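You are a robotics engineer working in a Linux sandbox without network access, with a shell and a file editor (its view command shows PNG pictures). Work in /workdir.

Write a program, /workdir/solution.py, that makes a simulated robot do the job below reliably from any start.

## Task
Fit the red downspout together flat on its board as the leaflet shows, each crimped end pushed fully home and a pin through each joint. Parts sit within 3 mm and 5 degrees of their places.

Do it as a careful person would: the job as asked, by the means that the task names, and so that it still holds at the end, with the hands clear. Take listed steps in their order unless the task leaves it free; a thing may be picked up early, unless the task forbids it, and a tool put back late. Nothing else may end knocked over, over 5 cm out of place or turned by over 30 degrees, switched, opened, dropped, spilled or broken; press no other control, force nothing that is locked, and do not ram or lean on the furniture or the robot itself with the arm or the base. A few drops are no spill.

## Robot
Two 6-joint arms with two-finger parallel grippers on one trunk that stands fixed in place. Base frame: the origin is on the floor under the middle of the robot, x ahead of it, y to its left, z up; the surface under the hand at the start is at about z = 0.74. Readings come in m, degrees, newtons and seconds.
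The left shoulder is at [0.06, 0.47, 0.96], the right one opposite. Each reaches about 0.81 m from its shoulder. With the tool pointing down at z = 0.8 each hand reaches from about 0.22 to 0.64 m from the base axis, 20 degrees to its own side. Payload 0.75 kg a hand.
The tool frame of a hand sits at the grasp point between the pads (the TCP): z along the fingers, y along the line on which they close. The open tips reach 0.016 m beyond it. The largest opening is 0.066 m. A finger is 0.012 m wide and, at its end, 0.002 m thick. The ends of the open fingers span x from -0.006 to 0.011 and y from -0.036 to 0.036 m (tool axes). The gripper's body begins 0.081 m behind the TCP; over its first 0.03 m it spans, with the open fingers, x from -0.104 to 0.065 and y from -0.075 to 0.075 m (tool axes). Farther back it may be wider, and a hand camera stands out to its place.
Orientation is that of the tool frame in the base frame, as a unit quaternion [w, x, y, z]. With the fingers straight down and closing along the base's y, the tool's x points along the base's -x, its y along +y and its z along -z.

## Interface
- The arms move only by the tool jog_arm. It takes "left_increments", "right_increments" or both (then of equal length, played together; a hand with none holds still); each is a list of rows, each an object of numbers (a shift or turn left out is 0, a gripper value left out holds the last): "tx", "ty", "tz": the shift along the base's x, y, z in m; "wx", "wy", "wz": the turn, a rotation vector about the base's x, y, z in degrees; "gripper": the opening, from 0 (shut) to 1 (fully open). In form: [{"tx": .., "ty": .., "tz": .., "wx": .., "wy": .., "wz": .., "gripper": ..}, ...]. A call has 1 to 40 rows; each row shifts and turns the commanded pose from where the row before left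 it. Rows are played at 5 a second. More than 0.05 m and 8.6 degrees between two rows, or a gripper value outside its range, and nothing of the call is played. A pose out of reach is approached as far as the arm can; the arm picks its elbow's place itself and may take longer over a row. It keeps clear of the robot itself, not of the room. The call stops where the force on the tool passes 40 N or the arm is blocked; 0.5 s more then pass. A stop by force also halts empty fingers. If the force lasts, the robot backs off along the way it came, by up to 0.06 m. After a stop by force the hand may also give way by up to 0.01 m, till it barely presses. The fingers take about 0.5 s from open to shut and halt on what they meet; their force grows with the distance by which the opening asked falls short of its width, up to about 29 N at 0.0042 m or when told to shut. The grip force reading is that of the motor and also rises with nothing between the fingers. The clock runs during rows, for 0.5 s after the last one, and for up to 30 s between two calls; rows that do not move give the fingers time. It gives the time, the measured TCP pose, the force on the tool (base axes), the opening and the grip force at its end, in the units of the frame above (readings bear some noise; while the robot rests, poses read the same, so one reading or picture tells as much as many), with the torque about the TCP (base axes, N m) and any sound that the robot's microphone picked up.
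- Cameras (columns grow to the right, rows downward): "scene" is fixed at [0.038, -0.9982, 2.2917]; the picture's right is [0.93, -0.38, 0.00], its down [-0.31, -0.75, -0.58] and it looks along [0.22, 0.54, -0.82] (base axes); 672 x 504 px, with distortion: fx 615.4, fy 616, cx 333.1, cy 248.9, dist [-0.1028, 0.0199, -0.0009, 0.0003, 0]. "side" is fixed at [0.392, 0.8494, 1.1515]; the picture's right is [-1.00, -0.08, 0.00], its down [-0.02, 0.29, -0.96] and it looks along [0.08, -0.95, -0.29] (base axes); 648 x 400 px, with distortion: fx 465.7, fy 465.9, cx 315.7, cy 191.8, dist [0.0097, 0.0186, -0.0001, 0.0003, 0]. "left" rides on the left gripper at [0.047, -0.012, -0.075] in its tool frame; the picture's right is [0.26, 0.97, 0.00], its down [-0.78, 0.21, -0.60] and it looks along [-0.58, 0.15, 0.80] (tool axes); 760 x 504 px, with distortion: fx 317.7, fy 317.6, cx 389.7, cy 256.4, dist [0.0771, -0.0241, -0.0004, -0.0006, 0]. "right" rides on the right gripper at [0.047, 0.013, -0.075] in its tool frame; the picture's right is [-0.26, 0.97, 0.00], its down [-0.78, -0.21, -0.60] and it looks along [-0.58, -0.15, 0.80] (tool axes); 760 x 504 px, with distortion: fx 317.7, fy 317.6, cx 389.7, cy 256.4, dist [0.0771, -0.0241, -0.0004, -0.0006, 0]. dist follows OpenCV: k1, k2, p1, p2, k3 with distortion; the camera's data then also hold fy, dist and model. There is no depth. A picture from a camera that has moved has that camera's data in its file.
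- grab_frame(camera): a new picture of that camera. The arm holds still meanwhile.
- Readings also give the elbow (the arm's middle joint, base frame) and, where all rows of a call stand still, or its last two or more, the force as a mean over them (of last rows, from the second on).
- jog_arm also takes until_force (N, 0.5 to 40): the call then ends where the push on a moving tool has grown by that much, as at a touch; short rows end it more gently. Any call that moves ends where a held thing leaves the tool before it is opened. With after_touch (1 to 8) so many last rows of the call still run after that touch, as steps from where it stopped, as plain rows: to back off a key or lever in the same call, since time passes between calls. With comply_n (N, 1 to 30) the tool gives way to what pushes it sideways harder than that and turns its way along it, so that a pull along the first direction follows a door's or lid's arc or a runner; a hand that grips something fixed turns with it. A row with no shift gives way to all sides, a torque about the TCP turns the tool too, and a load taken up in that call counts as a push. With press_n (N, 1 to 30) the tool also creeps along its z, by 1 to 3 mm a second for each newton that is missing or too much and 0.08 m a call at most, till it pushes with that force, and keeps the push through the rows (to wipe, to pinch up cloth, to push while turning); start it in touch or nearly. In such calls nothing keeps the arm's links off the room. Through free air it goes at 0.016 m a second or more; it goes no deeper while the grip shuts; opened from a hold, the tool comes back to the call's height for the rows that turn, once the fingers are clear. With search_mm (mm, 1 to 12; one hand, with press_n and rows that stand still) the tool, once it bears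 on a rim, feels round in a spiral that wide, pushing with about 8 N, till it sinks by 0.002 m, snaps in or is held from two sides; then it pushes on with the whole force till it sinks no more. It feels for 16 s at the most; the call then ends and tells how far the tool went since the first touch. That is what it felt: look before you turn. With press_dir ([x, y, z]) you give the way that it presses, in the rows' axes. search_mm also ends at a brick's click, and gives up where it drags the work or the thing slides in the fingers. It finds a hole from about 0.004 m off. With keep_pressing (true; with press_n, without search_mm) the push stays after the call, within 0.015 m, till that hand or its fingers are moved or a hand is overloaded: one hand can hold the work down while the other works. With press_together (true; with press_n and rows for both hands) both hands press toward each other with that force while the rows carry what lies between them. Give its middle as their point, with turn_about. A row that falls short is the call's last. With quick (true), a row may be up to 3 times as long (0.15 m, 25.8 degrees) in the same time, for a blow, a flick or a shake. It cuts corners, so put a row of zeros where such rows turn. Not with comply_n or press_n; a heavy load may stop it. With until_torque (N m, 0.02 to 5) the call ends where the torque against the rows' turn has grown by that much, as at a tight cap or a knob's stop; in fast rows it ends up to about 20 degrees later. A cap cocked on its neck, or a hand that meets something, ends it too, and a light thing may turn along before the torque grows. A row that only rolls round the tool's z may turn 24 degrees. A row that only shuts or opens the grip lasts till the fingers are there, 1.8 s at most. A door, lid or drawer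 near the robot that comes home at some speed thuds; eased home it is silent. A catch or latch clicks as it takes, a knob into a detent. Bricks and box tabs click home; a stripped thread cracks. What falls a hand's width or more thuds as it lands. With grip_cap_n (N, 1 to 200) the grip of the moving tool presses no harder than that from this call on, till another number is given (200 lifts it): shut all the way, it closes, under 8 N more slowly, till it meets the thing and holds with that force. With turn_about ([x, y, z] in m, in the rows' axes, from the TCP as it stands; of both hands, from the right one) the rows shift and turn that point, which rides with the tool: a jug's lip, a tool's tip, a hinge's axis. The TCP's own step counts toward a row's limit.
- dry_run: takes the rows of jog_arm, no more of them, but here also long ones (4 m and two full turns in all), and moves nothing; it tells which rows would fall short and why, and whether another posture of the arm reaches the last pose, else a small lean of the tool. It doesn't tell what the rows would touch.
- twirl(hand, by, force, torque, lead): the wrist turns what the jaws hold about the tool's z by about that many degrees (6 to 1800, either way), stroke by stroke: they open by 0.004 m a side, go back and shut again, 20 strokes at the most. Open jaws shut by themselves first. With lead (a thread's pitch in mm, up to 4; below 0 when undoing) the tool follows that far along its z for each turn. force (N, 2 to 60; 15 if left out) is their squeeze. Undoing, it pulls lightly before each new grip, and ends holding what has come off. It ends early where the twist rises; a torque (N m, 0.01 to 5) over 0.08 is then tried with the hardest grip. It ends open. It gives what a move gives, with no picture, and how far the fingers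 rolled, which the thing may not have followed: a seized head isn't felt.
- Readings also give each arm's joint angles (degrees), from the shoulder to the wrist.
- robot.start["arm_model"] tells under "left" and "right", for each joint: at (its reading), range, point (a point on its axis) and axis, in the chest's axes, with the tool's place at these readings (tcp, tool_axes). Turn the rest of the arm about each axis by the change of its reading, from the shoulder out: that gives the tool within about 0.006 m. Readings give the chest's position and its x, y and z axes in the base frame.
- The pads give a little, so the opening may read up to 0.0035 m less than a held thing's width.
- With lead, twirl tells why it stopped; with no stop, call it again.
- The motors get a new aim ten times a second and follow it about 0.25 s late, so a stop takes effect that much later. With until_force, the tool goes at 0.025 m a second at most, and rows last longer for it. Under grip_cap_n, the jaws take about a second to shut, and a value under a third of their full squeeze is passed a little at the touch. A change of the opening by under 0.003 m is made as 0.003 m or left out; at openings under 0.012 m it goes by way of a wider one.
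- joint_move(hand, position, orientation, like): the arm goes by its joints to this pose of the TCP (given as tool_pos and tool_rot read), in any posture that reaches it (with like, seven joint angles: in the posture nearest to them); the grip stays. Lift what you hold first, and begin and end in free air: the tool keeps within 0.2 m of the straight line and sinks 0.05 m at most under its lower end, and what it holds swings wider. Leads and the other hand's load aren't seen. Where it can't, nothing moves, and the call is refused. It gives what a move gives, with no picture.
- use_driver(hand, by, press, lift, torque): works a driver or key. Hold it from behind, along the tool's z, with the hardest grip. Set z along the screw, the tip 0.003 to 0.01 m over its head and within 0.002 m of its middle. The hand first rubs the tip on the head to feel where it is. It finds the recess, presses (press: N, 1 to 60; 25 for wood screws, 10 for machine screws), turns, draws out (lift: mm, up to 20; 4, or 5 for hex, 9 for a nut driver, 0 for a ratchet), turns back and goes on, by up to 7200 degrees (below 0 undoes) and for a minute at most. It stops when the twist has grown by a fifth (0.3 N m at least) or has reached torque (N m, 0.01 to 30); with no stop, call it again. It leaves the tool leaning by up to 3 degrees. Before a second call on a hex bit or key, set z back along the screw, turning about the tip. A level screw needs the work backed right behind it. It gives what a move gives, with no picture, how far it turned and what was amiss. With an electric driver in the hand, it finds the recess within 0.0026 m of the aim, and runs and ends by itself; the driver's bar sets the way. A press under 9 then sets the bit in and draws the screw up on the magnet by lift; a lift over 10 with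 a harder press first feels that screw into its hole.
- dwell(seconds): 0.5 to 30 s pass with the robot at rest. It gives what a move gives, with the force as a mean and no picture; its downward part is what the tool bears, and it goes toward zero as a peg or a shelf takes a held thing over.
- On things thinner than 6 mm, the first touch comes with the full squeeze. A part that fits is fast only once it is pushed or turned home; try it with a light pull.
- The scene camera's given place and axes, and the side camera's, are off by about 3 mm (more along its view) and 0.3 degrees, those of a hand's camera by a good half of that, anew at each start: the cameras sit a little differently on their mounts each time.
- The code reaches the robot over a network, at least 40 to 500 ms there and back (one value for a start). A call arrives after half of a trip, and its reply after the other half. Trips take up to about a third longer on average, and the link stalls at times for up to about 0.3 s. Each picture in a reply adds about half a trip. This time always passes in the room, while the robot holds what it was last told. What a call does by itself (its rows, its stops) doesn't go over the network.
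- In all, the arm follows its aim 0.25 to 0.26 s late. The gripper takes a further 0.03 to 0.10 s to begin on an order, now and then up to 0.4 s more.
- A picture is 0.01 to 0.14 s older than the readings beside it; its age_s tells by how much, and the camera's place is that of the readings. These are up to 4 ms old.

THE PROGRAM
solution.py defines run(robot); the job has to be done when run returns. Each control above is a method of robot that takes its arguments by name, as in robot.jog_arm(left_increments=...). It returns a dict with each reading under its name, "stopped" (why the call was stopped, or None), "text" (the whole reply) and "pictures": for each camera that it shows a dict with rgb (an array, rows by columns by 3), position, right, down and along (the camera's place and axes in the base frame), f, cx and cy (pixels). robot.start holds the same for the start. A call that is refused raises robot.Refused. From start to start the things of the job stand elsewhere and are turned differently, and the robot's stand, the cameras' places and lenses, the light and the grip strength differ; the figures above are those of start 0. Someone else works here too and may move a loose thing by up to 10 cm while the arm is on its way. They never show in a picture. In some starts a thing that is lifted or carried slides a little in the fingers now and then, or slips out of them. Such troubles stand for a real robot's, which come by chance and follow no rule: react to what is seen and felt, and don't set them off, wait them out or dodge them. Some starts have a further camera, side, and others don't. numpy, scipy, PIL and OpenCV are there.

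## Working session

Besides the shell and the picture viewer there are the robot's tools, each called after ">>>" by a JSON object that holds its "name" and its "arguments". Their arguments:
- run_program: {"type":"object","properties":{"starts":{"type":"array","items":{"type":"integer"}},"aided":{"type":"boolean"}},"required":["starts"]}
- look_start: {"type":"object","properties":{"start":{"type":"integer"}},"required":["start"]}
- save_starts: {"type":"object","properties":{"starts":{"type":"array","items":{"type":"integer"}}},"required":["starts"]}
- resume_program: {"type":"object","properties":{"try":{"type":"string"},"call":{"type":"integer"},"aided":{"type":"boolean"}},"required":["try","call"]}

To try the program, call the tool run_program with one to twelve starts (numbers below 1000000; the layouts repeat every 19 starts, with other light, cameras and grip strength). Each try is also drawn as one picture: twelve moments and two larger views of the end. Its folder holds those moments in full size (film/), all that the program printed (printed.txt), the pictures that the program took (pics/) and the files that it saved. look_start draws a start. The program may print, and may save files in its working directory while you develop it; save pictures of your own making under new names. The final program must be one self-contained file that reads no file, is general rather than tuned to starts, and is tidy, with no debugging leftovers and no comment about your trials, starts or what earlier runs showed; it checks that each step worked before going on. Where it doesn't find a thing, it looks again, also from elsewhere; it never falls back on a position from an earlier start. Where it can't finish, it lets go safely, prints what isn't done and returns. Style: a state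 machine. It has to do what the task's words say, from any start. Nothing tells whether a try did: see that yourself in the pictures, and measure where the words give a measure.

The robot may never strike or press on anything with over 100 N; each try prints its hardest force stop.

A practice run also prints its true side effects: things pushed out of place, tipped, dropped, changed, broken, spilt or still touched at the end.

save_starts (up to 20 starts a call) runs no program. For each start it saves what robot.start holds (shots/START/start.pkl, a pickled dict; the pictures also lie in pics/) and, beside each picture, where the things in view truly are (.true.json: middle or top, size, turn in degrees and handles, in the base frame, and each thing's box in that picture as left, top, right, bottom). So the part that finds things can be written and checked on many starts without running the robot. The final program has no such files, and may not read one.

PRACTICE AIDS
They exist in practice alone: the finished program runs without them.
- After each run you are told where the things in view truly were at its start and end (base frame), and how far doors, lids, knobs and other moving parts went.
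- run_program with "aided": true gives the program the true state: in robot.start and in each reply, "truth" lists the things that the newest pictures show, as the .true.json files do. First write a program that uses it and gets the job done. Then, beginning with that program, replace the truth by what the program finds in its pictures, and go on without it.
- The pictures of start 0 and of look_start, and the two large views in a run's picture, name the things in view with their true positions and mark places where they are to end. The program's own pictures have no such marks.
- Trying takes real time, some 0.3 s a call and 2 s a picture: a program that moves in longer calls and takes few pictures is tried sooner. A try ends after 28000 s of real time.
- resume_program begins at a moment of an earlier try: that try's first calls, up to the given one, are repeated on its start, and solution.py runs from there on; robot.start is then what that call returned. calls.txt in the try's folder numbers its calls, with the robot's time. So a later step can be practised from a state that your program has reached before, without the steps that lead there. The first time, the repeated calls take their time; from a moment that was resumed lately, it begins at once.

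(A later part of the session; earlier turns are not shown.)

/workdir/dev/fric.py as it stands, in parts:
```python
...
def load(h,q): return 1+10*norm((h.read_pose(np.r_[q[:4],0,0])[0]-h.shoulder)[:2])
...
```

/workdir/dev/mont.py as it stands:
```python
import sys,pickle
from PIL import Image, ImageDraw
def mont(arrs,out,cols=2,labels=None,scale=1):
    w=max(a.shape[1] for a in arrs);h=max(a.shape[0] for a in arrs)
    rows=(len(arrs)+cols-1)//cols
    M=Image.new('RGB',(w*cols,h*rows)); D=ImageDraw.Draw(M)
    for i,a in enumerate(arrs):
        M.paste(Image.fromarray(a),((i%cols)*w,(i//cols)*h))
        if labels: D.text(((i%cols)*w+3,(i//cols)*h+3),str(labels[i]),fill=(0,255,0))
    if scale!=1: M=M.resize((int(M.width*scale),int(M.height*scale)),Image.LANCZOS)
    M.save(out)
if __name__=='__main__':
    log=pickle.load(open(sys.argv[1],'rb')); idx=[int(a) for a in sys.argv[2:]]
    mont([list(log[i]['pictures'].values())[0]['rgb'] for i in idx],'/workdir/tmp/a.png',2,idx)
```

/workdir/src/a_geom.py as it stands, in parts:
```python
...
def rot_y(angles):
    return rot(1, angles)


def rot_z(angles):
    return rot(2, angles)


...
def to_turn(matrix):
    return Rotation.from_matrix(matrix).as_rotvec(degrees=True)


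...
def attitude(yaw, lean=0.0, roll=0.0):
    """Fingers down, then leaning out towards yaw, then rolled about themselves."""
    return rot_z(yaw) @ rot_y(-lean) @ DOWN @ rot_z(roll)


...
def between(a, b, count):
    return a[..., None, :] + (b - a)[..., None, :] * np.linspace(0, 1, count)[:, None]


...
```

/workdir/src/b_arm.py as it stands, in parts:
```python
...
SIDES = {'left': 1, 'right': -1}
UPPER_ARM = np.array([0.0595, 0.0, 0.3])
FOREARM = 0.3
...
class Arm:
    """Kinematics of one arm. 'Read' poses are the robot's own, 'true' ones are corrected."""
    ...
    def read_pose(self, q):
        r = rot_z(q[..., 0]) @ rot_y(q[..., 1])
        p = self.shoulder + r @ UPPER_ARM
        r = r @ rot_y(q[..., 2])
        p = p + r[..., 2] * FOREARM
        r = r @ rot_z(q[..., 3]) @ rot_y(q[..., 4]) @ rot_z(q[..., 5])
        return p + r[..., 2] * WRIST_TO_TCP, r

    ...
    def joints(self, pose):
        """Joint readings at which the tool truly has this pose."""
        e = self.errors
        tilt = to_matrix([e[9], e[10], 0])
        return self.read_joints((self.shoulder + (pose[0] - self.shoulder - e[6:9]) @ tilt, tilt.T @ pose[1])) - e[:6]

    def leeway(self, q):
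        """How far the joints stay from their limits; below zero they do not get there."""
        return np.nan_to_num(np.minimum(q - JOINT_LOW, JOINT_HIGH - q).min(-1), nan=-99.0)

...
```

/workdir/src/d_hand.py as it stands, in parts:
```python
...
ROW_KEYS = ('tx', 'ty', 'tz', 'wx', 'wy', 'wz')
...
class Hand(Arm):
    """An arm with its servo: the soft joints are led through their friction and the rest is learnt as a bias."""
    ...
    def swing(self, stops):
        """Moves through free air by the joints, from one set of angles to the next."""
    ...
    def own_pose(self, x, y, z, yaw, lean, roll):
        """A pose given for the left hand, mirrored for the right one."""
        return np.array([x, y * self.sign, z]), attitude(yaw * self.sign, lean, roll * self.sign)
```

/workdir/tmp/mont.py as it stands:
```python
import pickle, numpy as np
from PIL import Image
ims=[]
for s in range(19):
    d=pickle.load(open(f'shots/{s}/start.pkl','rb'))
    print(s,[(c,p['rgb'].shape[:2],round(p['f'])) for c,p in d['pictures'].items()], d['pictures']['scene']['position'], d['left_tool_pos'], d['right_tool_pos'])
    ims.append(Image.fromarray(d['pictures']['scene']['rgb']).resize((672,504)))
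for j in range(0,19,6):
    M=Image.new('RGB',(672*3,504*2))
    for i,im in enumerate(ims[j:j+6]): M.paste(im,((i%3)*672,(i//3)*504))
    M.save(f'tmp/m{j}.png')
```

```bash
cd /workdir; cat dev/mk.sh dev/trace.py dev/lib.py dev/ed.py dev/fv.py; ls runs | tail -20; cat solution.py | tail -60
```

```text
#!/bin/bash
# usage: mk.sh [python lines appended]
cd /workdir; cat src/[a-y]_*.py dev/devkit.py dev/trace.py > solution.py; for l in "$@"; do echo "$l" >> solution.py; done; python -m py_compile solution.py
def main(robot):
    resume=RESUME
    T0=robot.truth; t00=time.time()
    class J(Job):
        G=None
        def nm(s,t): return 'p' if isinstance(t,Pin) else 'BSALCM'[s.parts.index(t)]
        def err(s,t):
            if s.G is None or not robot.truth: return ''
            T=things(robot,s.G)
            try: q=min(true_pins(T),key=lambda q:norm(q[:2]-t.place[:2])) if isinstance(t,Pin) else true_of(t,t.place,T)
            except ValueError: return s.nm(t)+'?'
            return s.nm(t)+str((relative(q,t.place)*[1e3,1e3,1]).round(1))
        def observe(s,views,th,reach=.006):
            old=[t.place for t in th]
            try: Job.observe(s,views,th,reach)
            finally: print('     seen',robot.n,*[s.err(t)+' moved'+str((relative(o,t.place)*[1e3,1e3,1]).round(1)) for t,o in zip(th,old)])
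        def sink_pin(s,part,tip,target):
            hand=s.hold[0]; f=lambda:((hand.pose[0]+hand.pose[1]@tip-target)*1e3).round(1); tr=[f()]; old=hand.shift
            def sh(*a): old(*a); tr.append(f())
            hand.shift=sh
            try: ok=Job.sink_pin(s,part,tip,target)
            finally: del hand.shift
            print('       sink',robot.n,ok,'tip',(tip*1e3).round(1),'aim',(to_local(part.place,target)[:2]*1e3-[15,0]).round(1),*tr); return ok
        def slide_home(s,moving,fixed,shut):
            hand,part,_,held=s.hold; old=hand.play; tr=[]; sg=1 if moving<fixed else -1
            nose=np.r_[part.station(part.length*(sg>0))[:2],BOARD_Z]; loc=(nose-held[0][0])@held[1][0]
            def f():
                keep=part.place; part.place=s.held_place(); g=seam(s.parts,moving,fixed); part.place=keep
                tr.append('%.1f/%.1f/%.0f/z%.1f'%((g[0]-shut)*1e3,g[1]*1e3,g[2],((hand.pose[0]+hand.pose[1]@loc)[2]-BOARD_Z)*1e3))
            def pl(r): old(r); f()
            f(); hand.play=pl
            try: Job.slide_home(s,moving,fixed,shut)
            finally: del hand.play; print('       slide',*tr)
        def take(s,hand,thing,grasp):
            held=Job.take(s,hand,thing,grasp)
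            if held is not None: print('     held',robot.n,((held[0]-grasp.pose[0])[0]*1e3).round(1),to_turn(held[1][0]@grasp.pose[1][0].T).round(1),hand.width)
            return held
        def locate(s,views):
            if s.G is None and T0:
                try: s.G=anchor(views,[t for t in T0 if 'board' in t['name']][0])
                except Exception as e: print('no anchor',e)
            ok=Job.locate(s,views); keep=robot.truth
            if not s.moves: robot.truth=T0
            print('  located',ok,*[s.err(t) or s.nm(t) if t.place is not None else s.nm(t)+'-NONE' for t in s.parts+s.pins]); robot.truth=keep
            return ok
        def note_standing_pins(s,views,parts):
            Job.note_standing_pins(s,views,parts)
            if len(s.built)==5: print('     standing',[[int(h) for h in (pin_stands(v,p) for v in views) if h is not None] for p in parts])
        def run(s,state=State.SURVEY):
            while state is not State.END:
                if state is State.DECIDE: s.save()
                else:
                    d=''
                    if state in(State.CARRY,State.PUSH):
                        m=s.move; g=m.grasp; d=f"{s.nm(m.thing)} {m.hand.side} lean{g.lean[0]:.0f} tw{g.twist[0]:.0f} tilt{np.degrees(np.arcsin(g.pose[1][0,2,1])):.0f} w{g.width[0]*1e3:.0f}/{g.opening[0]*1e3:.0f} lift{m.lift} cost{m.cost:.1f} {m.thing.place.round(3)}->{m.places[-1].round(3)}"
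                    if state is State.PIN: d=f"{s.nm(s.parts[max(s.step)])} {s.move[0].side} lean{s.move[2].lean[0]:.0f} tw{s.move[2].twist[0]:.0f} {s.move[1].place.round(3)}"
                    print(f'{robot.n} [{time.time()-t00:.0f}s]',state.name,d,flush=True)
                was=state
                try: state=getattr(s,state.name.lower())()
                except (Trouble,robot.Refused) as e:
                    s.troubles.append(str(e)); print('  !! TROUBLE',robot.n,e,flush=True); state=State.RECOVER if state is not State.LEAVE else State.END
                    if len(s.troubles)>STOP_AT: return
                if was is State.MEASURE: print('     seam',*[s.nm(s.parts[i]) for i in s.step],(seam(s.parts,*s.step)*[1e3,1e3,1]).round(1),'gap %.1f'%(1e3*s.gaps.get(s.step,np.nan)))
        def save(s):
            d={k:v for k,v in s.__dict__.items() if k not in('robot','move','hold','hands','parts','pins','out','driven')}
            pickle.dump((d,[{k:v for k,v in h.__dict__.items() if k!='robot'} for h in s.hands],[(p.place,p.pinned) for p in s.parts],[p.place for p in s.pins],[h in s.out for h in s.hands]),open(f'job{robot.n+N0}.pkl','wb'))
    j=J(robot); N0=0
    if resume:
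        d,hs,ps,pins,out=pickle.load(open(f'/workdir/runs/{resume[0]}/job{resume[1]}.pkl','rb')); j.__dict__.update(d); robot.n=resume[1]; j.troubles=[]; j.gaps=d.get('gaps',d.get('measured'))
        for h,x in zip(j.hands,hs): h.__dict__.update(x)
        for p,x in zip(j.parts,ps): p.place,p.pinned=x
        j.driven=[p for p in j.parts if p.pinned]; j.pins=[Pin(p) for p in pins]; j.out=[h for h,o in zip(j.hands,out) if o]
    j.run(State.DECIDE if resume else State.SURVEY)
    robot.grab_frame(camera='scene')
    if robot.truth:
        T=things(robot,(0,np.zeros(3))); k=make_kit()
        if j.G is not None and all(q.place is not None for q in j.parts):
            for p,q in zip(k,j.parts): p.place=true_of(q,q.place,things(robot,j.G))
            print('TRUE seams',*[(seam(k,*s)*[1e3,1e3,1]).round(1) for s in STEPS])
STOP_AT=2
RESUME=None
import glob,pickle,json,sys,time
exec(''.join(open(f).read() for f in sorted(glob.glob('/workdir/src/[a-y]_*.py'))))
np.set_printoptions(precision=4,suppress=True,linewidth=200)
sys.path.insert(0,'/workdir/dev')
from mont import mont
from PIL import Image
exec(open('/workdir/dev/devkit.py').read())
def arms_of(f):
    hs,kw=pickle.load(open(f,'rb')); arms={}
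    for d in hs: a=Arm(d['side']); a.errors=d['errors']; arms[d['side']]=a
    return arms,kw
def pic(f):
    j=json.load(open(f[:-4]+'.json')); j['rgb']=np.array(Image.open(f).convert('RGB')); j['position']=np.array(j['position']); return j
def views_of(run,arms):
    return {f.split('/')[-1][:-4]:View(arms[f.split('_')[-1][:-4]],pic(f)) for f in sorted(glob.glob(f'/workdir/runs/{run}/pics/*.png')) if f.split('_')[-1][:-4] in arms and '/000_' not in f}
def show(v,k=2,g=.75): return (255*(cv2.resize(v.rgb,None,fx=k,fy=k,interpolation=cv2.INTER_CUBIC)/255.)**g).astype(np.uint8)
def draw(im,v,P,col=(0,255,255),k=2,r=1):
    for u in v.project(np.array(P).reshape(-1,3)):
        if abs(u).max()<5000: cv2.circle(im,(int(u[0]*k+(k-1)/2+.5),int(u[1]*k+(k-1)/2+.5)),r,col,-1)
def survey(run):
    arms,kw=arms_of(f'/workdir/runs/{run}/rig.pkl'); V=list(views_of(run,arms).values())
    if len(V)==19: V.pop(9)
    for v,(p,a) in zip(V,kw['poses']): v.place,v.axes=p,a
    class R: truth=kw.get('first',kw['truth'])
    return arms,V,things(R,kw['G'])
RUNS=[f'023_start{n}' for n in range(19,29)]
def jobstate(run,call):
    d,hs,ps,pins,out=pickle.load(open(f'/workdir/runs/{run}/job{call}.pkl','rb')); arms={}
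    for x in hs: a=Arm(x['side']); a.errors=x['errors']; a.tint=x['tint']; arms[a.side]=a
    kit=make_kit()
    for p,x in zip(kit,ps): p.place,p.pinned=x
    return d,arms,kit,[Pin(p) for p in pins]
import functools
@functools.cache
def getlog(run): return pickle.load(open(f'/workdir/runs/{run}/log.pkl','rb'))
@functools.cache
def picmap(run):
    """call number -> picture file"""
    log=getlog(run); calls=[n for n,k,kw,r in log if k=='grab_frame']
    fs=sorted(glob.glob(f'/workdir/runs/{run}/pics/*.png'),key=lambda f:int(f.split('/')[-1].split('_')[0]))
    fs=[f for f in fs if '/000_' not in f]
    return dict(zip(calls[::-1],fs[::-1]))
def view_at(run,call,arms):
    f=picmap(run)[call]; sd=f.split('_')[-1][:-4]
    arms[sd].width=[r[sd+'_width'] for n,k,kw,r in getlog(run) if (n<call or n==1) and sd+'_width' in r][-1]
    return View(arms[f.split('_')[-1][:-4]],pic(f))
def offjob(run,call):
    d,arms,kit,pins=jobstate(run,call); j=Job.__new__(Job); j.__dict__.update(d); j.hands=list(arms.values()); j.parts,j.pins=kit,pins; return j,arms
def truth_at(run,a,b,G):
    """things as last told between calls a and b"""
    out=[]
    for n,k,kw,r in pickle.load(open(f'/workdir/runs/{run}/log.pkl','rb')):
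        if a<=n<=b and r.get('truth'):
            class R: truth=r['truth']
            for t in things(R,G): out=[o for o in out if not(o['name']==t['name'] and norm(o['p']-t['p'])<.02)]+[t]
    return out
def errs(j,T): return ' '.join('BSALCM'[i]+(str((relative(true_of(p,p.place,T),p.place)*[1e3,1e3,1]).round(1)) if p.place is not None else '-') for i,p in enumerate(j.parts))
def sub(f,*pairs):
    f='/workdir/'+f; s=open(f).read()
    for a,b in pairs:
        assert s.count(a)==1,(f,a,s.count(a))
        s=s.replace(a,b)
    open(f,'w').write(s)
def between(f,a,b,new):
    f='/workdir/'+f; s=open(f).read(); assert s.count(a)==1,(a,s.count(a)); i=s.index(a); j=s.index(b,i) if b else len(s)
    open(f,'w').write(s[:i]+new+s[j:])
exec(open('/workdir/dev/lib.py').read())
ims=[]
for a in sys.argv[1:]:
    run,job,call,i=a.split(':'); j,arms=offjob(run,int(job)); v=view_at(run,int(call),arms); im=show(v,1); p=j.parts[int(i)]
    pl,merit,holes=fit_part(p,p.place,[v],[q for q in j.parts if q is not p],.006); print(a,merit,holes,relative(p.place,pl)*[1e3,1e3,1])
    o,s,px=v.outline(); g=grazing(p,p.place,o,s); P=o+s*(BOARD_Z-o[:,2:])
    draw(im,v,P[np.abs(g)<.002],(0,255,0),1); draw(im,v,P[g<-.002],(0,0,255),1); draw(im,v,P[g>.002],(255,255,0),1)
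    for q in j.pins: draw(im,v,to_world(q.place,q.hull),(0,255,255),1)
    draw(im,v,to_world(j.board,[[RACK_PLACE[0]+a*RACK_HALF[0],RACK_PLACE[1]+b*RACK_HALF[1],BOARD_Z+z] for a in(-1,1) for b in np.linspace(-1,1,40) for z in (0,RACK_HEIGHT)]),(255,0,255),1)
    ims.append(im)
ims+=[ims[0]*0]*(len(ims)%2)
Image.fromarray(np.concatenate([np.concatenate(ims[i:i+2],1) for i in range(0,len(ims),2)])).save('/workdir/tmp/a.png')
030_start117
030_start118
031_start113
032_start113
033_start113
033_start117
034_start113
035_start110
035_start113
035_start116
035_start119
035_start120
035_start121
035_start122
035_start123
035_start124
035_start125
035_start126
035_start127
036_start126
        self.bias += gain * self.miss()

    def run_up(self, start, pose, onward, within, tries=3):
        """Comes from start to a pose, each joint turning the way that it will go on to onward, so that its friction
        stays the same. Corrects the bias and comes again until the tool misses by less than within."""
        first, last, beyond = (self.joints(p) for p in (start, pose, onward))
        if self.leeway(np.array([first, last, beyond])).min() < -2:
            raise Trouble(f'the {self.side} hand does not reach there')
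        way = np.sign(beyond - last)
        first = last - way * np.maximum(way * (last - first), LEAST_RUN_UP)
        for gain in (0.8, 0.5, 0.4)[:tries]:
            back, forth = between(self.goal, first, 4)[[1, 2, 3, 3]], between(first, last, 6)[1:]
            self.follow([*back, *forth], [np.tanh((first - self.goal) / 0.1)] * len(back) + [way] * len(forth))
            if norm(self.miss()[:3]) < within:
                return
            self.learn(gain)

    def trim(self, point, target, within, tries=8):
        """Lowers the tool in short steps until its point is at a target. It is steered by the wrist, which has least friction."""
        for _ in range(tries):
            p, r = self.pose
            miss = target - p - r @ point
            if norm(miss[:2]) < within and miss[2] > -0.001:
                return
            p, r = self.true_pose(self.goal)
            wrist = p - r[:, 2] * WRIST_TO_TCP
            lever = p + r @ point - wrist
            aside = np.r_[miss[:2], -lever[:2] @ miss[:2] / lever[2]]
            turn = to_matrix(0.6 * np.degrees(np.cross(lever, aside) / (lever @ lever)))
            drop = np.clip(miss[2] - 0.6 * aside[2], -0.0015, 0.0015)
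            q = self.joints((wrist + turn @ (p - wrist) + UP * drop, turn @ r))
            self.follow([q], [np.tanh((q - self.goal) / 0.05) * [1, 1, 1, 0.5, 0.5, 0.5]])

    def relax(self):
        """Takes the strain out of the joints where the hand stands."""
        self.follow([self.q], [NO_PUSH])

    def grip(self, opening):
        self.opening = opening
        self.play([{'gripper': float(min(1.0, opening / FULL_OPENING))}, {}])

    def look(self):
        return View(self, self.robot.grab_frame(camera=self.side)['pictures'][self.side])

    def own_pose(self, x, y, z, yaw, lean, roll):
        """A pose given for the left hand, mirrored for the right one."""
        return np.array([x, y * self.sign, z]), attitude(yaw * self.sign, lean, roll * self.sign)


def run(robot):
    h=Hand('right',robot); l=Hand('left',robot)
    l.swing([l.joints(l.own_pose(0.28, 0.52, 1.05, 0, 0, 0))])
    def dry(h,poses):
        rows=[]; last=h.command
        for p in poses:
            rows.append(dict(zip(ROW_KEYS,map(float,np.r_[p[0]-last[0],to_turn(p[1]@last[1].T)])))); last=p
        return robot.dry_run(**{h.side+'_increments':rows})
    for p in ([.297,.099,.86],[.297,.099,.80],[.297,.099,.76],[.33,.099,.76],[.26,0,.76],[.22,0,.76]):
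        r=dry(h,[(np.array([.35,0,.9]),attitude(15,35,180)),(np.array(p),attitude(15,35,180))]); print(p,{k:v for k,v in r.items() if k not in('pictures','truth')})
    print(robot.start['arm_model'], list(robot.start))
```

```bash
cd /workdir; cat runs/035_start126/printed.txt | cut -c1-260 | tail -50; cat runs/036_start126/printed.txt | cut -c1-1500; cat dev/devkit.py
```

```text
       sink 626 True tip [25.5  0.  28.2] aim [-1.1  0.2] [-0.8 -0.9  1.1] [-1.  -0.7 -3.2] [-0.2  0.  -8.8] [  0.5  -0.6 -14.1] [  0.8   0.7 -14.3]
     standing [[1]]
630 [2643s] MEASURE 
     seen 638 C[ 1.6  0.9 -2.2] moved[-0.1 -0.1  0.1] M[-1.   0.7 -0.2] moved[-0. -0.  0.]
     seam M C [-0.9  1.   3.1] gap 1.9
638 [2662s] PUSH M right lean0 tw0 tilt0 w57/66 lift0.0 cost0.1 [  0.519  -0.217 194.487]->[  0.518  -0.216 191.435]
     seen 640 M[-0.7  0.5 -0.4] moved[ 0.4 -0.2 -0.3]
     held 644 [ 0.4 -0.   0.7] [-0.   0.1 -0. ] 0.056
       slide 1.9/0.4/3/z0.0 -2.1/2.3/0/z1.1
648 [2698s] MEASURE 
     seen 654 C[-0.8  0.2 -0.3] moved[-0.2  0.2  0.1] M[-0.6  0.1 -0.4] moved[-0.  0.  0.]
     seam M C [ 0.4  0.8 -2.1] gap 0.9
654 [2712s] CARRY p left lean-12 tw8 tilt-0 w42/57 lift0.028 cost3.1 [  0.301   0.067 321.   ]->[  0.309   0.097 380.   ]
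     seen 658 p[ 1.5  0.1 -2.6] moved[-1.1 -0.6  0. ]
     held 662 [ 0.  -1.1  0. ] [-0.1 -0.4 -0. ] 0.0406
     seen 669 p[ 0.9 -0.3  0.4] moved[-0.2  1.  -5. ]
669 [2762s] PIN M right lean35 tw0 [ 0.307  0.099 15.   ]
     seen 674 p[ 1.2 -0.2  0.4] moved[0.2 0.1 0. ]
  !! TROUBLE 678 the fingers met something on their way round the pin
678 [2786s] RECOVER 
681 [2792s] SURVEY 
     standing [[1, 1, 1, 1, 1, 1], [1, 1, 1, 1], [1, 1, 1, 1, 1, 1], [1, 1, 1, 1, 1]]
  located True B[0.6 1.7 0.8] S[-4.8 -0.5 -0.5] A[-0.1 -1.1 -0.3] L[-8.9  2.  -0.9] C[ 0.1 -0.2 -0.5] M[-0.4  0.3 -0.6] p[ 0.9 -0.5  0.4]
730 [2927s] MEASURE 
     seen 736 C[-1.   0.  -0.1] moved[-0.1  0.   0.1] M[-0.4  0.2 -0.4] moved[ 0. -0.  0.]
     seam M C [ 0.8  0.8 -2.3] gap 0.9
736 [2941s] PIN M right lean35 tw0 [ 0.307  0.098 15.   ]
     seen 740 p[ 1.1 -0.3  0.4] moved[0.2 0.1 0. ]
  !! TROUBLE 744 the fingers met something on their way round the pin
744 [2960s] RECOVER 
747 [2965s] SURVEY 
     standing [[1, 1, 1, 1, 1, 1], [], [1, 1, 1, 1, 1, 1], [1, 1, 1, 1, 1]]
  located True B[0.4 1.7 1. ] S[-9.7 -0.3 -0.5] A[ 0.8 -1.2 -0.7] L[37.8  1.  -0.3] C[ 2.  -0.7 -1.7] M[-0.4  0.4 -0.6] p[ 0.9 -0.5  0.4]
795 [3102s] MEASURE 
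     seen 801 C[ 0.6 -0.4 -0.7] moved[-0.1 -0.   0.1] M[-0.7  0.3 -0.9] moved[-0.  0. -0.]
     seam M C [-1.2  0.5 -2.2] gap 0.9
801 [3124s] PIN M right lean35 tw0 [ 0.307  0.098 15.   ]
     seen 805 p[ 0.4 -0.2  0.4] moved[-0.4  0.3  0. ]
  !! TROUBLE 809 the fingers met something on their way round the pin
809 [3143s] RECOVER 
812 [3148s] SURVEY 
     standing [[1, 1, 1, 1, 1, 1], [], [1, 1, 1, 1, 1, 1], [1, 1, 0, 1]]
  located True B[0.6 1.6 1.1] S[-13.1  -0.4  -0.7] A[ 0.4 -1.2 -0.5] L[36.1  0.9 -0.2] C[ 2.1 -1.3 -1.5] M[-0.4  0.2 -0.6] p[ 0.9 -0.5  0.4]
860 [3282s] MEASURE 
     seen 866 C[ 0.1 -0.7 -0.6] moved[-0.1 -0.1  0.1] M[-0.4  0.2 -0.6] moved[-0.  0.  0.]
     seam M C [-0.9  0.8 -2.1] gap 0.9
866 [3302s] PIN M right lean35 tw0 [ 0.307  0.098 15.   ]
     seen 870 p[ 1.1 -0.3  0.4] moved[0.2 0.1 0. ]
  !! TROUBLE 874 the fingers met something on their way round the pin
TRUE seams [ 1.5 -1.7  0. ] [1.1 0.6 0. ] [-0.1  0.7  0. ] [ 1.5  0.5 -2. ] [ 1.  -0.5 -2. ]
[0.297, 0.099, 0.86] {'stopped': None, 'text': 'right hand would fall short: row 1, 2 (row 1: joint 6 at its end (1 is at the shoulder); short by 0.05 m and 55.0 degrees; another posture of the arm reaches the last pose)', 'right hand would fall short': 'row 1, 2 (row 1: joint 6 at its end (1 is at the shoulder); short by 0.05 m and 55.0 degrees; another posture of the arm reaches the last pose)'}
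[0.297, 0.099, 0.8] {'stopped': None, 'text': 'right hand would fall short: row 1, 2 (row 1: joint 6 at its end (1 is at the shoulder); short by 0.05 m and 55.0 degrees; no clear posture reaches the last pose from here; it does with the tool turned by [6.0, 13.0, 6.0] degrees about the base axes)', 'right hand would fall short': 'row 1, 2 (row 1: joint 6 at its end (1 is at the shoulder); short by 0.05 m and 55.0 degrees; no clear posture reaches the last pose from here; it does with the tool turned by [6.0, 13.0, 6.0] degrees about the base axes)'}
[0.297, 0.099, 0.76] {'stopped': None, 'text': 'right hand would fall short: row 1, 2 (row 1: joint 6 at its end (1 is at the shoulder); short by 0.05 m and 55.0 degrees; no clear posture reaches the last pose from here; it does with the tool turned by [12.0, 25.0, 12.0] degrees about the base axes)', 'right hand would fall short': 'row 1, 2 (row 1: joint 6 at its end (1 is at the shoulder); short by 0.05 m and 55.0 degrees; no clear posture reaches the last pose from here; it does with the tool turned by [12.0, 25.0, 12.0] degrees about the base axes)'}
[0.33, 0.099, 0.76] {'stopped': None, 'text': 'right hand would fall short: row 1, 2 (row 1: joint 6 at its end (1 is at the shoulder); short by 0.05 m and 55.0 degrees; no clear posture reaches the last pose from here; it does with the tool turned by [12.0, 3.0, 8.0] degrees about the base axes)', 'right hand would fall short': 'row 1, 2 (row 1: joint 6 at its end (1 is at the shoulder); short by 0.05 m and 55.0 degrees; no clear posture reaches the last pose from here; it does with the tool turned by [12.0, 3.0, 8.0] degrees about the base axes)'}
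[0.26, 0, 0.76] {'stopped': None, 'text': 'right hand would fall short: row 1, 2 (row 1: joint 6 at its end (1 is at the shoulder); short by 0.05 m and 55.0 degrees; no clear posture reaches the last pose from here; it does with the tool turned by [-7.0, 29.0, 0.0] degrees about the base axes)', 'right hand would fall short': 'row 1, 2 (row 1: joint 6 at its end (1 is at the shoulder); short by 0.05 m and 55.0 degrees; no clear posture reaches the last pose from here; it does with the tool turned by [-7.0, 29.0, 0.0] degrees about the base axes)'}
[0.22, 0, 0.76] {'stopped': None, 'text': 'right hand would fall short: row 1, 2 (row 1: joint 6 at its end (1 is at the shoulder); short by 0.05 m and 55.0 degrees; no clear posture reaches the last pose from here)', 'right hand would fall short': 'row 1, 2 (row 1: joint 6 at its end (1 is at the shoulder); short by 0.05 m and 55.0 degrees; no clear posture reaches the last pose from here)'}
{'left': {'at': [41.23, 10.26, 0.0, 83.3, 0.11, 87.66, 41.07], 'range': [[-175.0, 175.0], [-104.0, 70.0], [0.0, 0.0], [2.0, 178.0], [-175.0, 175.0], [-105.0, 126.0], [-175.0, 175.0]], 'point': [[0.06, 0.47, -0.048], [0.06, 0.47, 0.0], [0.06, 0.47, 0.0], [0.1443, 0.3962, 0.2846], [0.2944, 0.2646, 0.2722], [0.3695, 0.1988, 0.266], [0.3676, 0.2002, 0.1612]], 'axis': [[0.0, 0.0, -1.0], [0.659, 0.7521, 0.0], [0.0, 0.0, 0.0], [0.659, 0.7521, 0.0], [-0.7507, 0.6578, 0.0621], [0.6589, 0.7522, -0.0019], [0.0173, -0.0127, 0.9998]], 'slides': [False, False, False, False, False, False, False], 'tcp': [0.3661, 0.2014, 0.0663], 'tool_axes': [[-0.9999, 0.0017, 0.0165], [0.0019, 0.9999, 0.0126], [-0.0165, 0.0126, -0.9998]]}, 'right': {'at': [52.45, 19.31, 0.0, 75.71, 0.06, 86.26, 52.1], 'range': [[-175.0, 175.0], [-104.0, 70.0], [0.0, 0.0], [2.0, 178.0],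 [-175.0, 175.0], [-105.0, 126.0], [-175.0, 175.0]], 'point': [[0.06, -0.47, -0.0481], [0.06, -0.47, 0.0], [0.06, -0.47, 0.0], [0.1547, -0.3468, 0.2634], [0.2761, -0.1888, 0.2459], [0.3368, -0.1098, 0.2372], [0.3353, -0.1116, 0.1325]], 'axis': [[0.0, 0.0, 1.0], [-0.7929, 0.6094, 0.0], [0.0, 0.0, 0.0], [-0.7929, 0.6094, 0.0], [0.6071, 0.7898, -0.0874], [-0.7928, 0.6095, 0.0011], [-0.0145, -0.017, -0.9998]], 'slides': [False, False, False, False, False, False, False], 'tcp': [0.334, -0.1132, 0.0375], 'tool_axes': [[-0.9999, -0.0053, 0.0138], [-0.0055, 0.9998, -0.017], [-0.0137, -0.017, -0.9998]]}} ['stopped', 'text', 'time_s', 'left_tool_pos', 
import pickle,os,sys,time
np.set_printoptions(precision=4,suppress=True,linewidth=200)
class Spy:
    """counts calls, keeps replies"""
    def __init__(s,robot): s._r=robot; s.start=robot.start; s.Refused=robot.Refused; s.n=0; s.truth=robot.start.get('truth'); s.log=[]
    def __getattr__(s,k):
        f=getattr(s._r,k)
        def g(**kw):
            r=f(**kw); s.n+=1
            if r.get('truth'): s.truth=r['truth']
            s.log.append((s.n,k,kw,{a:b for a,b in r.items() if a!='pictures'})); s.last=r
            return r
        return g
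def anchor(views,board):
    """my world <- true world, by the dev map"""
    sys.path.insert(0,'/workdir/dev'); import grain,__main__; __main__.Map=grain.Map
    m=pickle.load(open('/workdir/dev/map.pkl','rb')); B=(board['centre'][0],board['centre'][1],board['yaw']+90); out=[]
    for v in views:
        c=grain.Cam(dict(rgb=v.rgb,f=v.lens[0,0],fy=v.lens[1,1],cx=v.lens[0,2],cy=v.lens[1,2],dist=v.dist,position=v.place,right=v.axes[:,0],down=v.axes[:,1],along=v.axes[:,2]))
        grain.to_board(c,B); ncc,_=m.search(c,yaws=(-1.5,0,1.5),tilts=(0,),rng=10)
        if ncc<.7: continue
        R=rot_z(B[2])@c.R; t=rot_z(B[2])@c.t+[B[0],B[1],0]; D=v.axes@R.T; o=np.r_[B[:2],.752]
        out.append(np.r_[heading(D[:,0]),(v.place+D@(o-t))[:2]])
    a=np.median(out,0); return a[0],np.r_[a[1:],0]-rot_z(a[0])@[B[0],B[1],0]
def save_rig(rig,name,**kw):
    pickle.dump(([{k:v for k,v in h.__dict__.items() if k!='robot'} for h in rig.hands],kw),open(name,'wb')); print('saved',name,'at call',rig.robot.n)
def load_rig(robot,name):
    rig=Rig(robot); hs,kw=pickle.load(open(name,'rb'))
    for h,d in zip(rig.hands,hs): h.__dict__.update(d)
    return rig,kw
def say(rig,h,tag=''):
    g=h.true_pose(h.goal); p=h.pose; r=rig.reply
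    extra=[l for l in r['text'].split('\n') if not l.startswith(('time_s','left_','right_','chest','left joints allow','right joints allow'))]
    print(rig.robot.n,tag,h.side[0],p[0],'err',((p[0]-g[0])*1e3).round(1),to_turn(p[1]@g[1].T).round(1),'F',h.force.round(1),'w',h.width,r[h.side+'_gripper_force'],r['stopped'] or '',extra or '')
def things(robot,G):
    out=[]
    for t in robot.truth: out.append(dict(t,p=rot_z(G[0])@t['centre']+G[1],a=t.get('yaw',0)+G[0]))
    return out
def scene(rig,names=('pipe','elbow'),cam='scene'):
    rig.robot.grab_frame(camera=cam); print('   truth',rig.robot.n,[(t['name'].replace('red ','')[:5],*t['centre'],t['yaw'],t['tilt']) for t in rig.robot.truth if any(n in t['name'] for n in names)])
def centre_line(kind,s):
    """point and heading at arc length s"""
    if kind==0 or s<.04: return np.array([s,0,0]),0
    a=min(np.degrees((s-.04)/.055),75); e=max(0,s-.04-np.radians(75)*.055)
    return np.array([.04+.055*np.sin(np.radians(a)),kind*.055*(1-np.cos(np.radians(a))),0])+e*along(kind*a),kind*a
def part(t):
    if 'elbow' in t['name']:
        k=-1 if t['tilt']>90 else 1; m=t['p']-rot_z(t['a'])@[.0652,k*.0366,0]
    else: k=0; m=t['p']-along(t['a'])*t['size'][0]/2
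    return k,m,t['a']
EL=.04+np.radians(75)*.055+.025
def run(robot):
    robot=Spy(robot)
    try: main(robot)
    finally: pickle.dump(robot.log,open('log.pkl','wb'))
def fresh_rig(robot,name):
    rig=Rig(robot); hs,kw=pickle.load(open(name,'rb'))
    for h,d in zip(rig.hands,hs): h.errors=d['errors']; h.command=h.aim(h.q,np.zeros(6))
    return rig,kw
def true_places(T):
    out=[]
    for t in T:
        if 'red' in t['name'] and ('pipe' in t['name'] or 'elbow' in t['name']):
            k,m,a=part(t); out.append((k,t['size'][0],np.r_[m[:2],a]))
    return out
def true_of(p,place,T):
    c=[q for k,l,q in true_places(T) if k==p.bend and (k or abs(l-p.length-CRIMP)<.01)]
    return min(c,key=lambda q:np.linalg.norm(q[:2]-place[:2]))
def true_pins(T): return [np.r_[(t['p']-.005*along(t['a']+90))[:2],t['a']+90] for t in T if 'pin' in t['name'] and t['tilt']>45]
```

```bash
cd /workdir; cat src/a_geom.py src/b_arm.py src/c_view.py src/d_hand.py > solution.py; cat >> solution.py <<'EOF'
import pickle
def run(robot):
    hs=[Hand(s,robot) for s in SIDES]; out=[]
    for h in hs: h.swing([h.joints(h.own_pose(0.28, 0.52, 1.05, 0, 0, 0))])
    rng=np.random.default_rng(1)
    def dry(h,poses):
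        rows=[]; last=h.command
        for p in poses:
            rows.append(dict(zip(ROW_KEYS,map(float,np.r_[p[0]-last[0],to_turn(p[1]@last[1].T)])))); last=p
        return robot.dry_run(**{h.side+'_increments':rows})
    n=0
    while n<500:
        h=hs[n%2]
        x,y=rng.uniform(.24,.45),rng.uniform(-.25,.5)*h.sign
        r=attitude(rng.uniform(-90,90) if n%4<3 else rng.uniform(0,360),rng.uniform(0,60),rng.choice([0,180,rng.uniform(0,360)]))
        zs=np.linspace(.96,.76,21); poses=(np.c_[0*zs+x,0*zs+y,zs],r+np.zeros((21,1,1)))
        q=h.joints(poses); ok=h.leeway(q)>1
        if ok.sum()<12 or not ok[-1] or np.abs(np.diff(q[ok],axis=0)).max()>20: continue
        q=q[ok]; path=np.r_[between(h.q,q[0],12)[1:-1],q]
        t=dry(h,[h.read_pose(a) for a in path])['text']; out.append((h.side,path,t)); n+=1
    pickle.dump(out,open('probe.pkl','wb'))
    print(collections.Counter(t.split('(row')[-1].split(':')[-1].split(';')[0] for _,_,t in out))
EOF
```

```text
(no output)
```

>>> {"name": "run_program", "arguments": {"starts": [126], "aided": true}}

```text
start 126: the program ran to its end; ended at 62 s after 502 calls; force stops 0; side effects: none; picture: runs/037_start126/film.png
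truly, at the start (base frame, m): red elbow middle [0.346, 0.36, 0.792], turned -90.0 degrees; short red pipe middle [0.413, -0.073, 0.792], turned 164.0 degrees; red elbow middle [0.534, 0.343, 0.792], turned -15.0 degrees; long red pipe middle [0.585, -0.039, 0.792], turned -90.0 degrees; red elbow middle [0.549, -0.36, 0.792], turned -90.0 degrees; medium red pipe middle [0.377, -0.313, 0.792], turned 85.0 degrees; sheet pin middle [0.531, 0.183, 0.758], turned -167.0 degrees; sheet pin middle [0.426, 0.109, 0.758], turned 92.0 degrees; sheet pin middle [0.47, -0.144, 0.758], turned 66.0 degrees; sheet pin middle [0.305, 0.068, 0.758], turned -126.0 degrees; sheet pin middle [0.49, 0.108, 0.758], turned 67.0 degrees; downspout kit board middle [0.45, 0.0, 0.755], turned -90.0 degrees
truly, at the end (base frame, m): red elbow middle [0.346, 0.36, 0.792], turned -90.0 degrees; short red pipe middle [0.413, -0.073, 0.792], turned 164.0 degrees; red elbow middle [0.534, 0.343, 0.792], turned -15.0 degrees; long red pipe middle [0.585, -0.039, 0.792], turned -90.0 degrees; red elbow middle [0.549, -0.36, 0.792], turned -90.0 degrees; medium red pipe middle [0.377, -0.313, 0.792], turned 85.0 degrees; sheet pin middle [0.531, 0.183, 0.758], turned -167.0 degrees; sheet pin middle [0.426, 0.109, 0.758], turned 92.0 degrees; sheet pin middle [0.47, -0.144, 0.758], turned 66.0 degrees; sheet pin middle [0.305, 0.068, 0.758], turned -126.0 degrees; sheet pin middle [0.49, 0.108, 0.758], turned 67.0 degrees
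Counter({'every row is in reach': 436, " the arm would meet the robot's body": 64})
```

```bash
cd /workdir; cat > tmp/pr.py <<'EOF'
exec(open('/workdir/dev/lib.py').read())
import re
out=pickle.load(open('runs/037_start126/probe.pkl','rb'))
A={s:Arm(s) for s in SIDES}
def links(a,q):
    r=rot_z(q[...,0])@rot_y(q[...,1]); e=a.shoulder+r@UPPER_ARM; r=r@rot_y(q[...,2]); w=e+r[...,2]*FOREARM
    return e,w
k=0
for s,path,t in out:
    if 'body' in t:
        rows=[int(x) for x in re.findall(r'\d+',t.split('(')[0])]; i=rows[0]-1; a=A[s]; e,w=links(a,path[i]); p,r=a.read_pose(path[i]); m=[1,a.sign,1]
        if k<3: print(t)
        k+=1
        print(s[0],i,len(path),len(rows),'q',path[i].round(0),'e',(e*m).round(3),'w',(w*m).round(3),'tcp',(p*m).round(3),'x',(r[:,0]*m).round(1))
EOF
python tmp/pr.py
```

```text
left hand would fall short: row 27, 28, 29, 30, 31 (row 27: the arm would meet the robot's body; short by 0.007 m and 0.0 degrees; no clear posture reaches the last pose from here; it does with the tool turned by [6.0, 11.0, 9.0] degrees about the base axes)
l 26 31 5 q [-68.  27. 116.  29.  66.  30.] e [0.132 0.296 1.201] w [0.201 0.127 0.963] tcp [0.253 0.231 0.8  ] x [0.4 0.7 0.6]
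left hand would fall short: row 23, 24, 25, 26, 27, 28, 29, 30, 31 (row 23: the arm would meet the robot's body; short by 0.005 m and 0.0 degrees; no clear posture reaches the last pose from here; it does with the tool turned by [8.0, 17.0, 23.0] degrees about the base axes)
l 22 31 9 q [-60.  15. 141.  45.  68.  21.] e [0.128 0.354 1.235] w [0.19  0.248 0.961] tcp [0.257 0.391 0.84 ] x [0.3 0.6 0.8]
left hand would fall short: row 24, 25, 26, 27, 28, 29, 30, 31 (row 24: the arm would meet the robot's body; short by 0.011 m and 0.0 degrees; no clear posture reaches the last pose from here)
l 23 31 8 q [-55.   5. 160.  93.  46.  20.] e [0.11  0.399 1.253] w [0.154 0.338 0.963] tcp [0.295 0.387 0.83 ] x [0.6 0.2 0.7]
l 22 31 9 q [-79.  26. 118.  95.  38.  48.] e [0.095 0.29  1.205] w [0.129 0.117 0.962] tcp [0.268 0.04  0.84 ] x [ 0.5 -0.3  0.8]
l 28 31 3 q [-76.  46.  79.  35.  47. -84.] e [0.122 0.221 1.126] w [ 0.181 -0.019  0.956] tcp [ 0.273 -0.043  0.78 ] x [-0.9  0.2 -0.5]
l 20 31 11 q [-79.  42.  86.  41.  98.  28.] e [0.108 0.23  1.144] w [ 0.155 -0.002  0.96 ] tcp [0.261 0.135 0.86 ] x [0.2 0.5 0.9]
r 25 31 6 q [ 69.  16. 137. -83.  34. -44.] e [0.11  0.34  1.232] w [0.159 0.214 0.964] tcp [0.285 0.196 0.81 ] x [ 0.8 -0.1  0.6]
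l 26 31 5 q [ -81.   34.  120.   85.   56. -149.] e [0.094 0.256 1.175] w [0.115 0.125 0.906] tcp [0.284 0.116 0.8  ] x [-0.5  0.  -0.8]
l 23 31 8 q [-79.  26. 119.  81.  44. 106.] e [0.094 0.289 1.204] w [0.125 0.119 0.959] tcp [0.273 0.081 0.83 ] x [ 0.1 -0.9  0.4]
l 26 31 5 q [ -79.   27.  116.   50.   51. -129.] e [0.097 0.285 1.2  ] w [0.133 0.107 0.961] tcp [0.248 0.134 0.8  ] x [-0.8 -0.2 -0.6]
l 22 24 2 q [-74.  64.  41.  21.  69. 104.] e [0.14  0.185 1.036] w [ 0.218 -0.094  0.957] tcp [ 0.288 -0.1    0.77 ] x [ 0.9 -0.1  0.4]
l 25 31 6 q [-65.  17. 134.  94.  27.  48.] e [0.122 0.337 1.228] w [0.181 0.208 0.964] tcp [0.301 0.165 0.81 ] x [ 0.7 -0.3  0.6]
r 22 31 9 q [ 77.  22. 125. -42.  74. -28.] e [0.099 0.307 1.216] w [0.137 0.148 0.964] tcp [0.24  0.265 0.84 ] x [0.4 0.5 0.8]
l 26 31 5 q [-77.  30. 108.  46.  51.  60.] e [0.104 0.272 1.189] w [0.148 0.076 0.966] tcp [0.258 0.095 0.8  ] x [0.8 0.1 0.6]
l 21 31 10 q [-79.  38.  95.  73.  59.  56.] e [0.104 0.243 1.161] w [0.147 0.027 0.957] tcp [0.315 0.02  0.85 ] x [ 0.5 -0.   0.8]
r 25 31 6 q [-32.   8. 158.  94.  40.  20.] e [0.145 0.524 1.249] w [0.205 0.561 0.957] tcp [0.311 0.478 0.81 ] x [ 0.6 -0.5  0.7]
r 30 31 1 q [  73.   40.  117. -106.   44.  153.] e [0.129 0.243 1.153] w [0.162 0.131 0.876] tcp [0.317 0.082 0.76 ] x [-0.6  0.2 -0.8]
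r 30 31 1 q [ 68.  33. 115. -86.  15.   9.] e [0.139 0.273 1.18 ] w [0.198 0.125 0.926] tcp [0.282 0.051 0.76 ] x [0.8 0.6 0.1]
r 23 31 8 q [ 80.  59.  52. -43.  95. -57.] e [0.111 0.187 1.065] w [ 0.161 -0.089  0.96 ] tcp [0.283 0.001 0.83 ] x [0.5 0.4 0.8]
l 22 31 9 q [ 33.  -1. 159. -66.  50.  28.] e [0.104 0.498 1.261] w [0.198 0.559 0.983] tcp [0.265 0.436 0.84 ] x [-0.6 -0.7  0.4]
l 25 31 6 q [-65.  25. 122. 111.  20.  47.] e [0.136 0.307 1.207] w [0.205 0.16  0.955] tcp [0.315 0.077 0.81 ] x [ 0.6 -0.4  0.7]
r 26 31 5 q [ 74.  21. 128. -77.  24. -65.] e [0.104 0.315 1.22 ] w [0.147 0.163 0.965] tcp [0.246 0.108 0.8  ] x [ 0.7 -0.4  0.6]
r 30 31 1 q [  70.   39.  102.  -35.   65. -126.] e [0.142 0.248 1.154] w [0.207 0.073 0.919] tcp [0.281 0.168 0.76 ] x [ 0.8 -0.6  0. ]
l 24 31 7 q [ -86.   47.   78.   64.   56. -111.] e [0.08 0.21 1.12] w [ 0.098 -0.033  0.944] tcp [ 0.25  -0.071  0.82 ] x [-0.6  0.2 -0.8]
r 24 31 7 q [ 79.  22. 129. -91.  39. 138.] e [0.093 0.306 1.216] w [0.122 0.161 0.954] tcp [0.261 0.11  0.82 ] x [-0.6  0.2 -0.7]
r 23 31 8 q [ 73.  19. 131. -51.  63. -32.] e [0.104 0.324 1.225] w [0.148 0.181 0.965] tcp [0.264 0.271 0.83 ] x [0.5 0.4 0.7]
r 30 31 1 q [  70.   31.  112.  -31.   26. -110.] e [0.129 0.278 1.188] w [0.19  0.107 0.948] tcp [0.248 0.076 0.76 ] x [ 0.8 -0.4  0.3]
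l 25 31 6 q [ -74.   22.  134.   47.   63. -157.] e [0.106 0.31  1.217] w [0.139 0.193 0.943] tcp [0.243 0.3   0.81 ] x [-0.5 -0.5 -0.7]
l 24 28 4 q [ -48.   22.  134. -114.   24.  -98.] e [0.172 0.347 1.217] w [0.254 0.257 0.943] tcp [0.268 0.129 0.79 ] x [ 0.9 -0.2  0.3]
l 25 31 6 q [-74.  32. 104.  38.  67.  44.] e [0.118 0.269 1.183] w [0.176 0.068 0.968] tcp [0.271 0.145 0.81 ] x [0.6 0.5 0.6]
r 20 25 5 q [  50.    9.  155.  -73.   39. -128.] e [0.128 0.39  1.247] w [0.182 0.326 0.959] tcp [0.28  0.398 0.8  ] x [ 0.4 -0.9 -0.1]
l 27 31 4 q [-72.  23. 124.  58.  32.  67.] e [0.113 0.309 1.214] w [0.165 0.153 0.963] tcp [0.264 0.138 0.79 ] x [ 0.9 -0.1  0.5]
l 26 31 5 q [-43.   7. 158. 115.  26.  25.] e [0.128 0.406 1.251] w [0.188 0.351 0.962] tcp [0.304 0.353 0.8  ] x [0.8 0.  0.6]
r 21 31 10 q [-44.   6. 153.  51.  64.  21.] e [0.126 0.533 1.252] w [0.203 0.608 0.972] tcp [0.247 0.456 0.85 ] x [ 0.2 -0.6  0.8]
l 30 31 1 q [-70.  35. 101.  21.  50.  59.] e [0.135 0.261 1.17 ] w [0.204 0.068 0.951] tcp [0.251 0.101 0.76 ] x [0.8 0.6 0.3]
r 23 31 8 q [ 81.  24. 121. -61.  60. -47.] e [0.088 0.294 1.208] w [0.114 0.127 0.96 ] tcp [0.26  0.166 0.83 ] x [0.7 0.  0.8]
l 25 31 6 q [-73.  24. 121.  86.  21.  66.] e [0.111 0.301 1.21 ] w [0.161 0.134 0.965] tcp [0.26  0.057 0.81 ] x [ 0.6 -0.5  0.6]
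r 29 31 2 q [ 46.  21. 139. -34.  49. -51.] e [0.174 0.352 1.218] w [0.246 0.278 0.936] tcp [0.257 0.388 0.77 ] x [0.6 0.7 0.5]
r 25 31 6 q [ 48.  12. 151. -97.  39. -53.] e [0.141 0.38  1.241] w [0.2   0.315 0.954] tcp [0.333 0.355 0.81 ] x [ 0.7 -0.3  0.6]
r 24 31 7 q [ 78.  17. 140. -95.  43. 150.] e [0.09  0.327 1.229] w [0.113 0.216 0.951] tcp [0.259 0.178 0.82 ] x [-0.6  0.2 -0.8]
r 28 31 3 q [ 71.  27. 117. -40.  21.  69.] e [0.122 0.294 1.202] w [0.182 0.124 0.962] tcp [0.249 0.074 0.78 ] x [-0.7  0.5 -0.4]
l 29 31 2 q [-74.  49.  74.  16.  30.  91.] e [0.135 0.215 1.111] w [ 0.206 -0.025  0.945] tcp [ 0.258 -0.106  0.77 ] x [1.  0.1 0.2]
r 25 31 6 q [ 58.  18. 137. -55.  55. -30.] e [0.139 0.342 1.226] w [0.205 0.234 0.954] tcp [0.3   0.335 0.81 ] x [0.5 0.5 0.7]
l 29 31 2 q [ -36.   18.  150. -122.   26.  -18.] e [0.179 0.384 1.228] w [0.231 0.346 0.935] tcp [0.254 0.236 0.77 ] x [ 0.2 -0.8  0.6]
l 27 31 4 q [-65.  26. 113.  -6.  20.  11.] e [0.137 0.302 1.203] w [0.219 0.123 0.976] tcp [0.243 0.055 0.79 ] x [-0.3  0.9 -0.4]
l 30 31 1 q [-61.  27. 120.  26.  15. 137.] e [0.153 0.305 1.2  ] w [0.232 0.164 0.948] tcp [0.283 0.119 0.76 ] x [ 0.7 -0.6  0.3]
l 27 31 4 q [-65.  19. 126.  24.  45.  50.] e [0.125 0.331 1.225] w [0.198 0.174 0.98 ] tcp [0.242 0.219 0.79 ] x [0.7 0.7 0.3]
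r 30 31 1 q [ 65.  31. 110. -20.  47. -10.] e [0.147 0.283 1.186] w [0.227 0.113 0.952] tcp [0.263 0.155 0.76 ] x [-0.   1.   0.2]
l 28 31 3 q [-75.  45.  80.  25.  71.  32.] e [0.126 0.224 1.129] w [ 0.19  -0.014  0.958] tcp [0.256 0.049 0.78 ] x [0.4 0.8 0.4]
l 26 31 5 q [ -71.   33.  107.   30.   75. -100.] e [0.129 0.267 1.178] w [0.19  0.087 0.946] tcp [0.25 0.21 0.8 ] x [-0.9 -0.  -0.4]
r 30 31 1 q [  72.   47.   78.  -21.   53. -119.] e [0.138 0.223 1.123] w [ 0.213 -0.011  0.951] tcp [ 0.272 -0.007  0.76 ] x [ 0.9 -0.4  0.3]
r 23 31 8 q [  69.   13.  148.  -79.   52. -105.] e [0.105 0.352 1.239] w [0.139 0.26  0.955] tcp [0.289 0.304 0.83 ] x [ 0.4 -0.9  0.1]
l 20 31 11 q [-43.   4. 162.  85.  59.  16.] e [0.12  0.415 1.255] w [0.173 0.367 0.964] tcp [0.296 0.485 0.86 ] x [0.4 0.4 0.9]
l 28 31 3 q [-59.  26. 130.  37.  59.  21.] e [0.154 0.311 1.204] w [0.216 0.208 0.928] tcp [0.262 0.333 0.78 ] x [0.3 0.7 0.7]
l 27 31 4 q [ -69.   18.  133.   69.   21. -108.] e [0.114 0.331 1.227] w [0.166 0.194 0.965] tcp [0.253 0.152 0.79 ] x [-0.8  0.4 -0.5]
r 27 31 4 q [ 54.  16. 140. -35.  50. -25.] e [0.141 0.357 1.232] w [0.212 0.258 0.958] tcp [0.247 0.36  0.79 ] x [0.3 0.8 0.5]
l 22 25 3 q [-68.  32. 154. 128.  62. 124.] e [0.138 0.277 1.184] w [0.126 0.307 0.886] tcp [0.291 0.269 0.78 ] x [-0.5 -0.7 -0.5]
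r 26 31 5 q [ 77.  28. 112. -63.  28. -79.] e [0.103 0.279 1.195] w [0.145 0.094 0.963] tcp [0.244 0.035 0.8  ] x [ 0.7 -0.4  0.6]
l 27 31 4 q [ -71.   48.   89.   37.   91. -151.] e [0.144 0.221 1.117] w [0.208 0.029 0.896] tcp [0.283 0.181 0.79 ] x [-0.2 -0.5 -0.8]
r 23 31 8 q [  82.   49.   76.  -67.   61. -140.] e [0.096 0.208 1.113] w [ 0.13  -0.036  0.942] tcp [ 0.295 -0.052  0.83 ] x [ 0.  -1.   0.2]
l 22 31 9 q [-79.  30. 110.  95.  35. 112.] e [0.098 0.27  1.189] w [0.133 0.081 0.959] tcp [ 0.266 -0.01   0.84 ] x [-0.2 -0.9  0.4]
l 26 31 5 q [-74.  34. 101.  54.  30.  91.] e [0.119 0.262 1.177] w [0.176 0.058 0.964] tcp [0.275 0.002 0.8  ] x [ 0.7 -0.4  0.6]
l 21 31 10 q [-81.  47.  73.  69.  35.  87.] e [0.102 0.213 1.12 ] w [ 0.143 -0.042  0.968] tcp [ 0.267 -0.145  0.85 ] x [ 0.5 -0.4  0.8]
r 26 31 5 q [  73.   23.  121.  -43.   50. -116.] e [0.112 0.305 1.212] w [0.165 0.137 0.969] tcp [0.26  0.184 0.8  ] x [ 0.7 -0.7  0.2]
```

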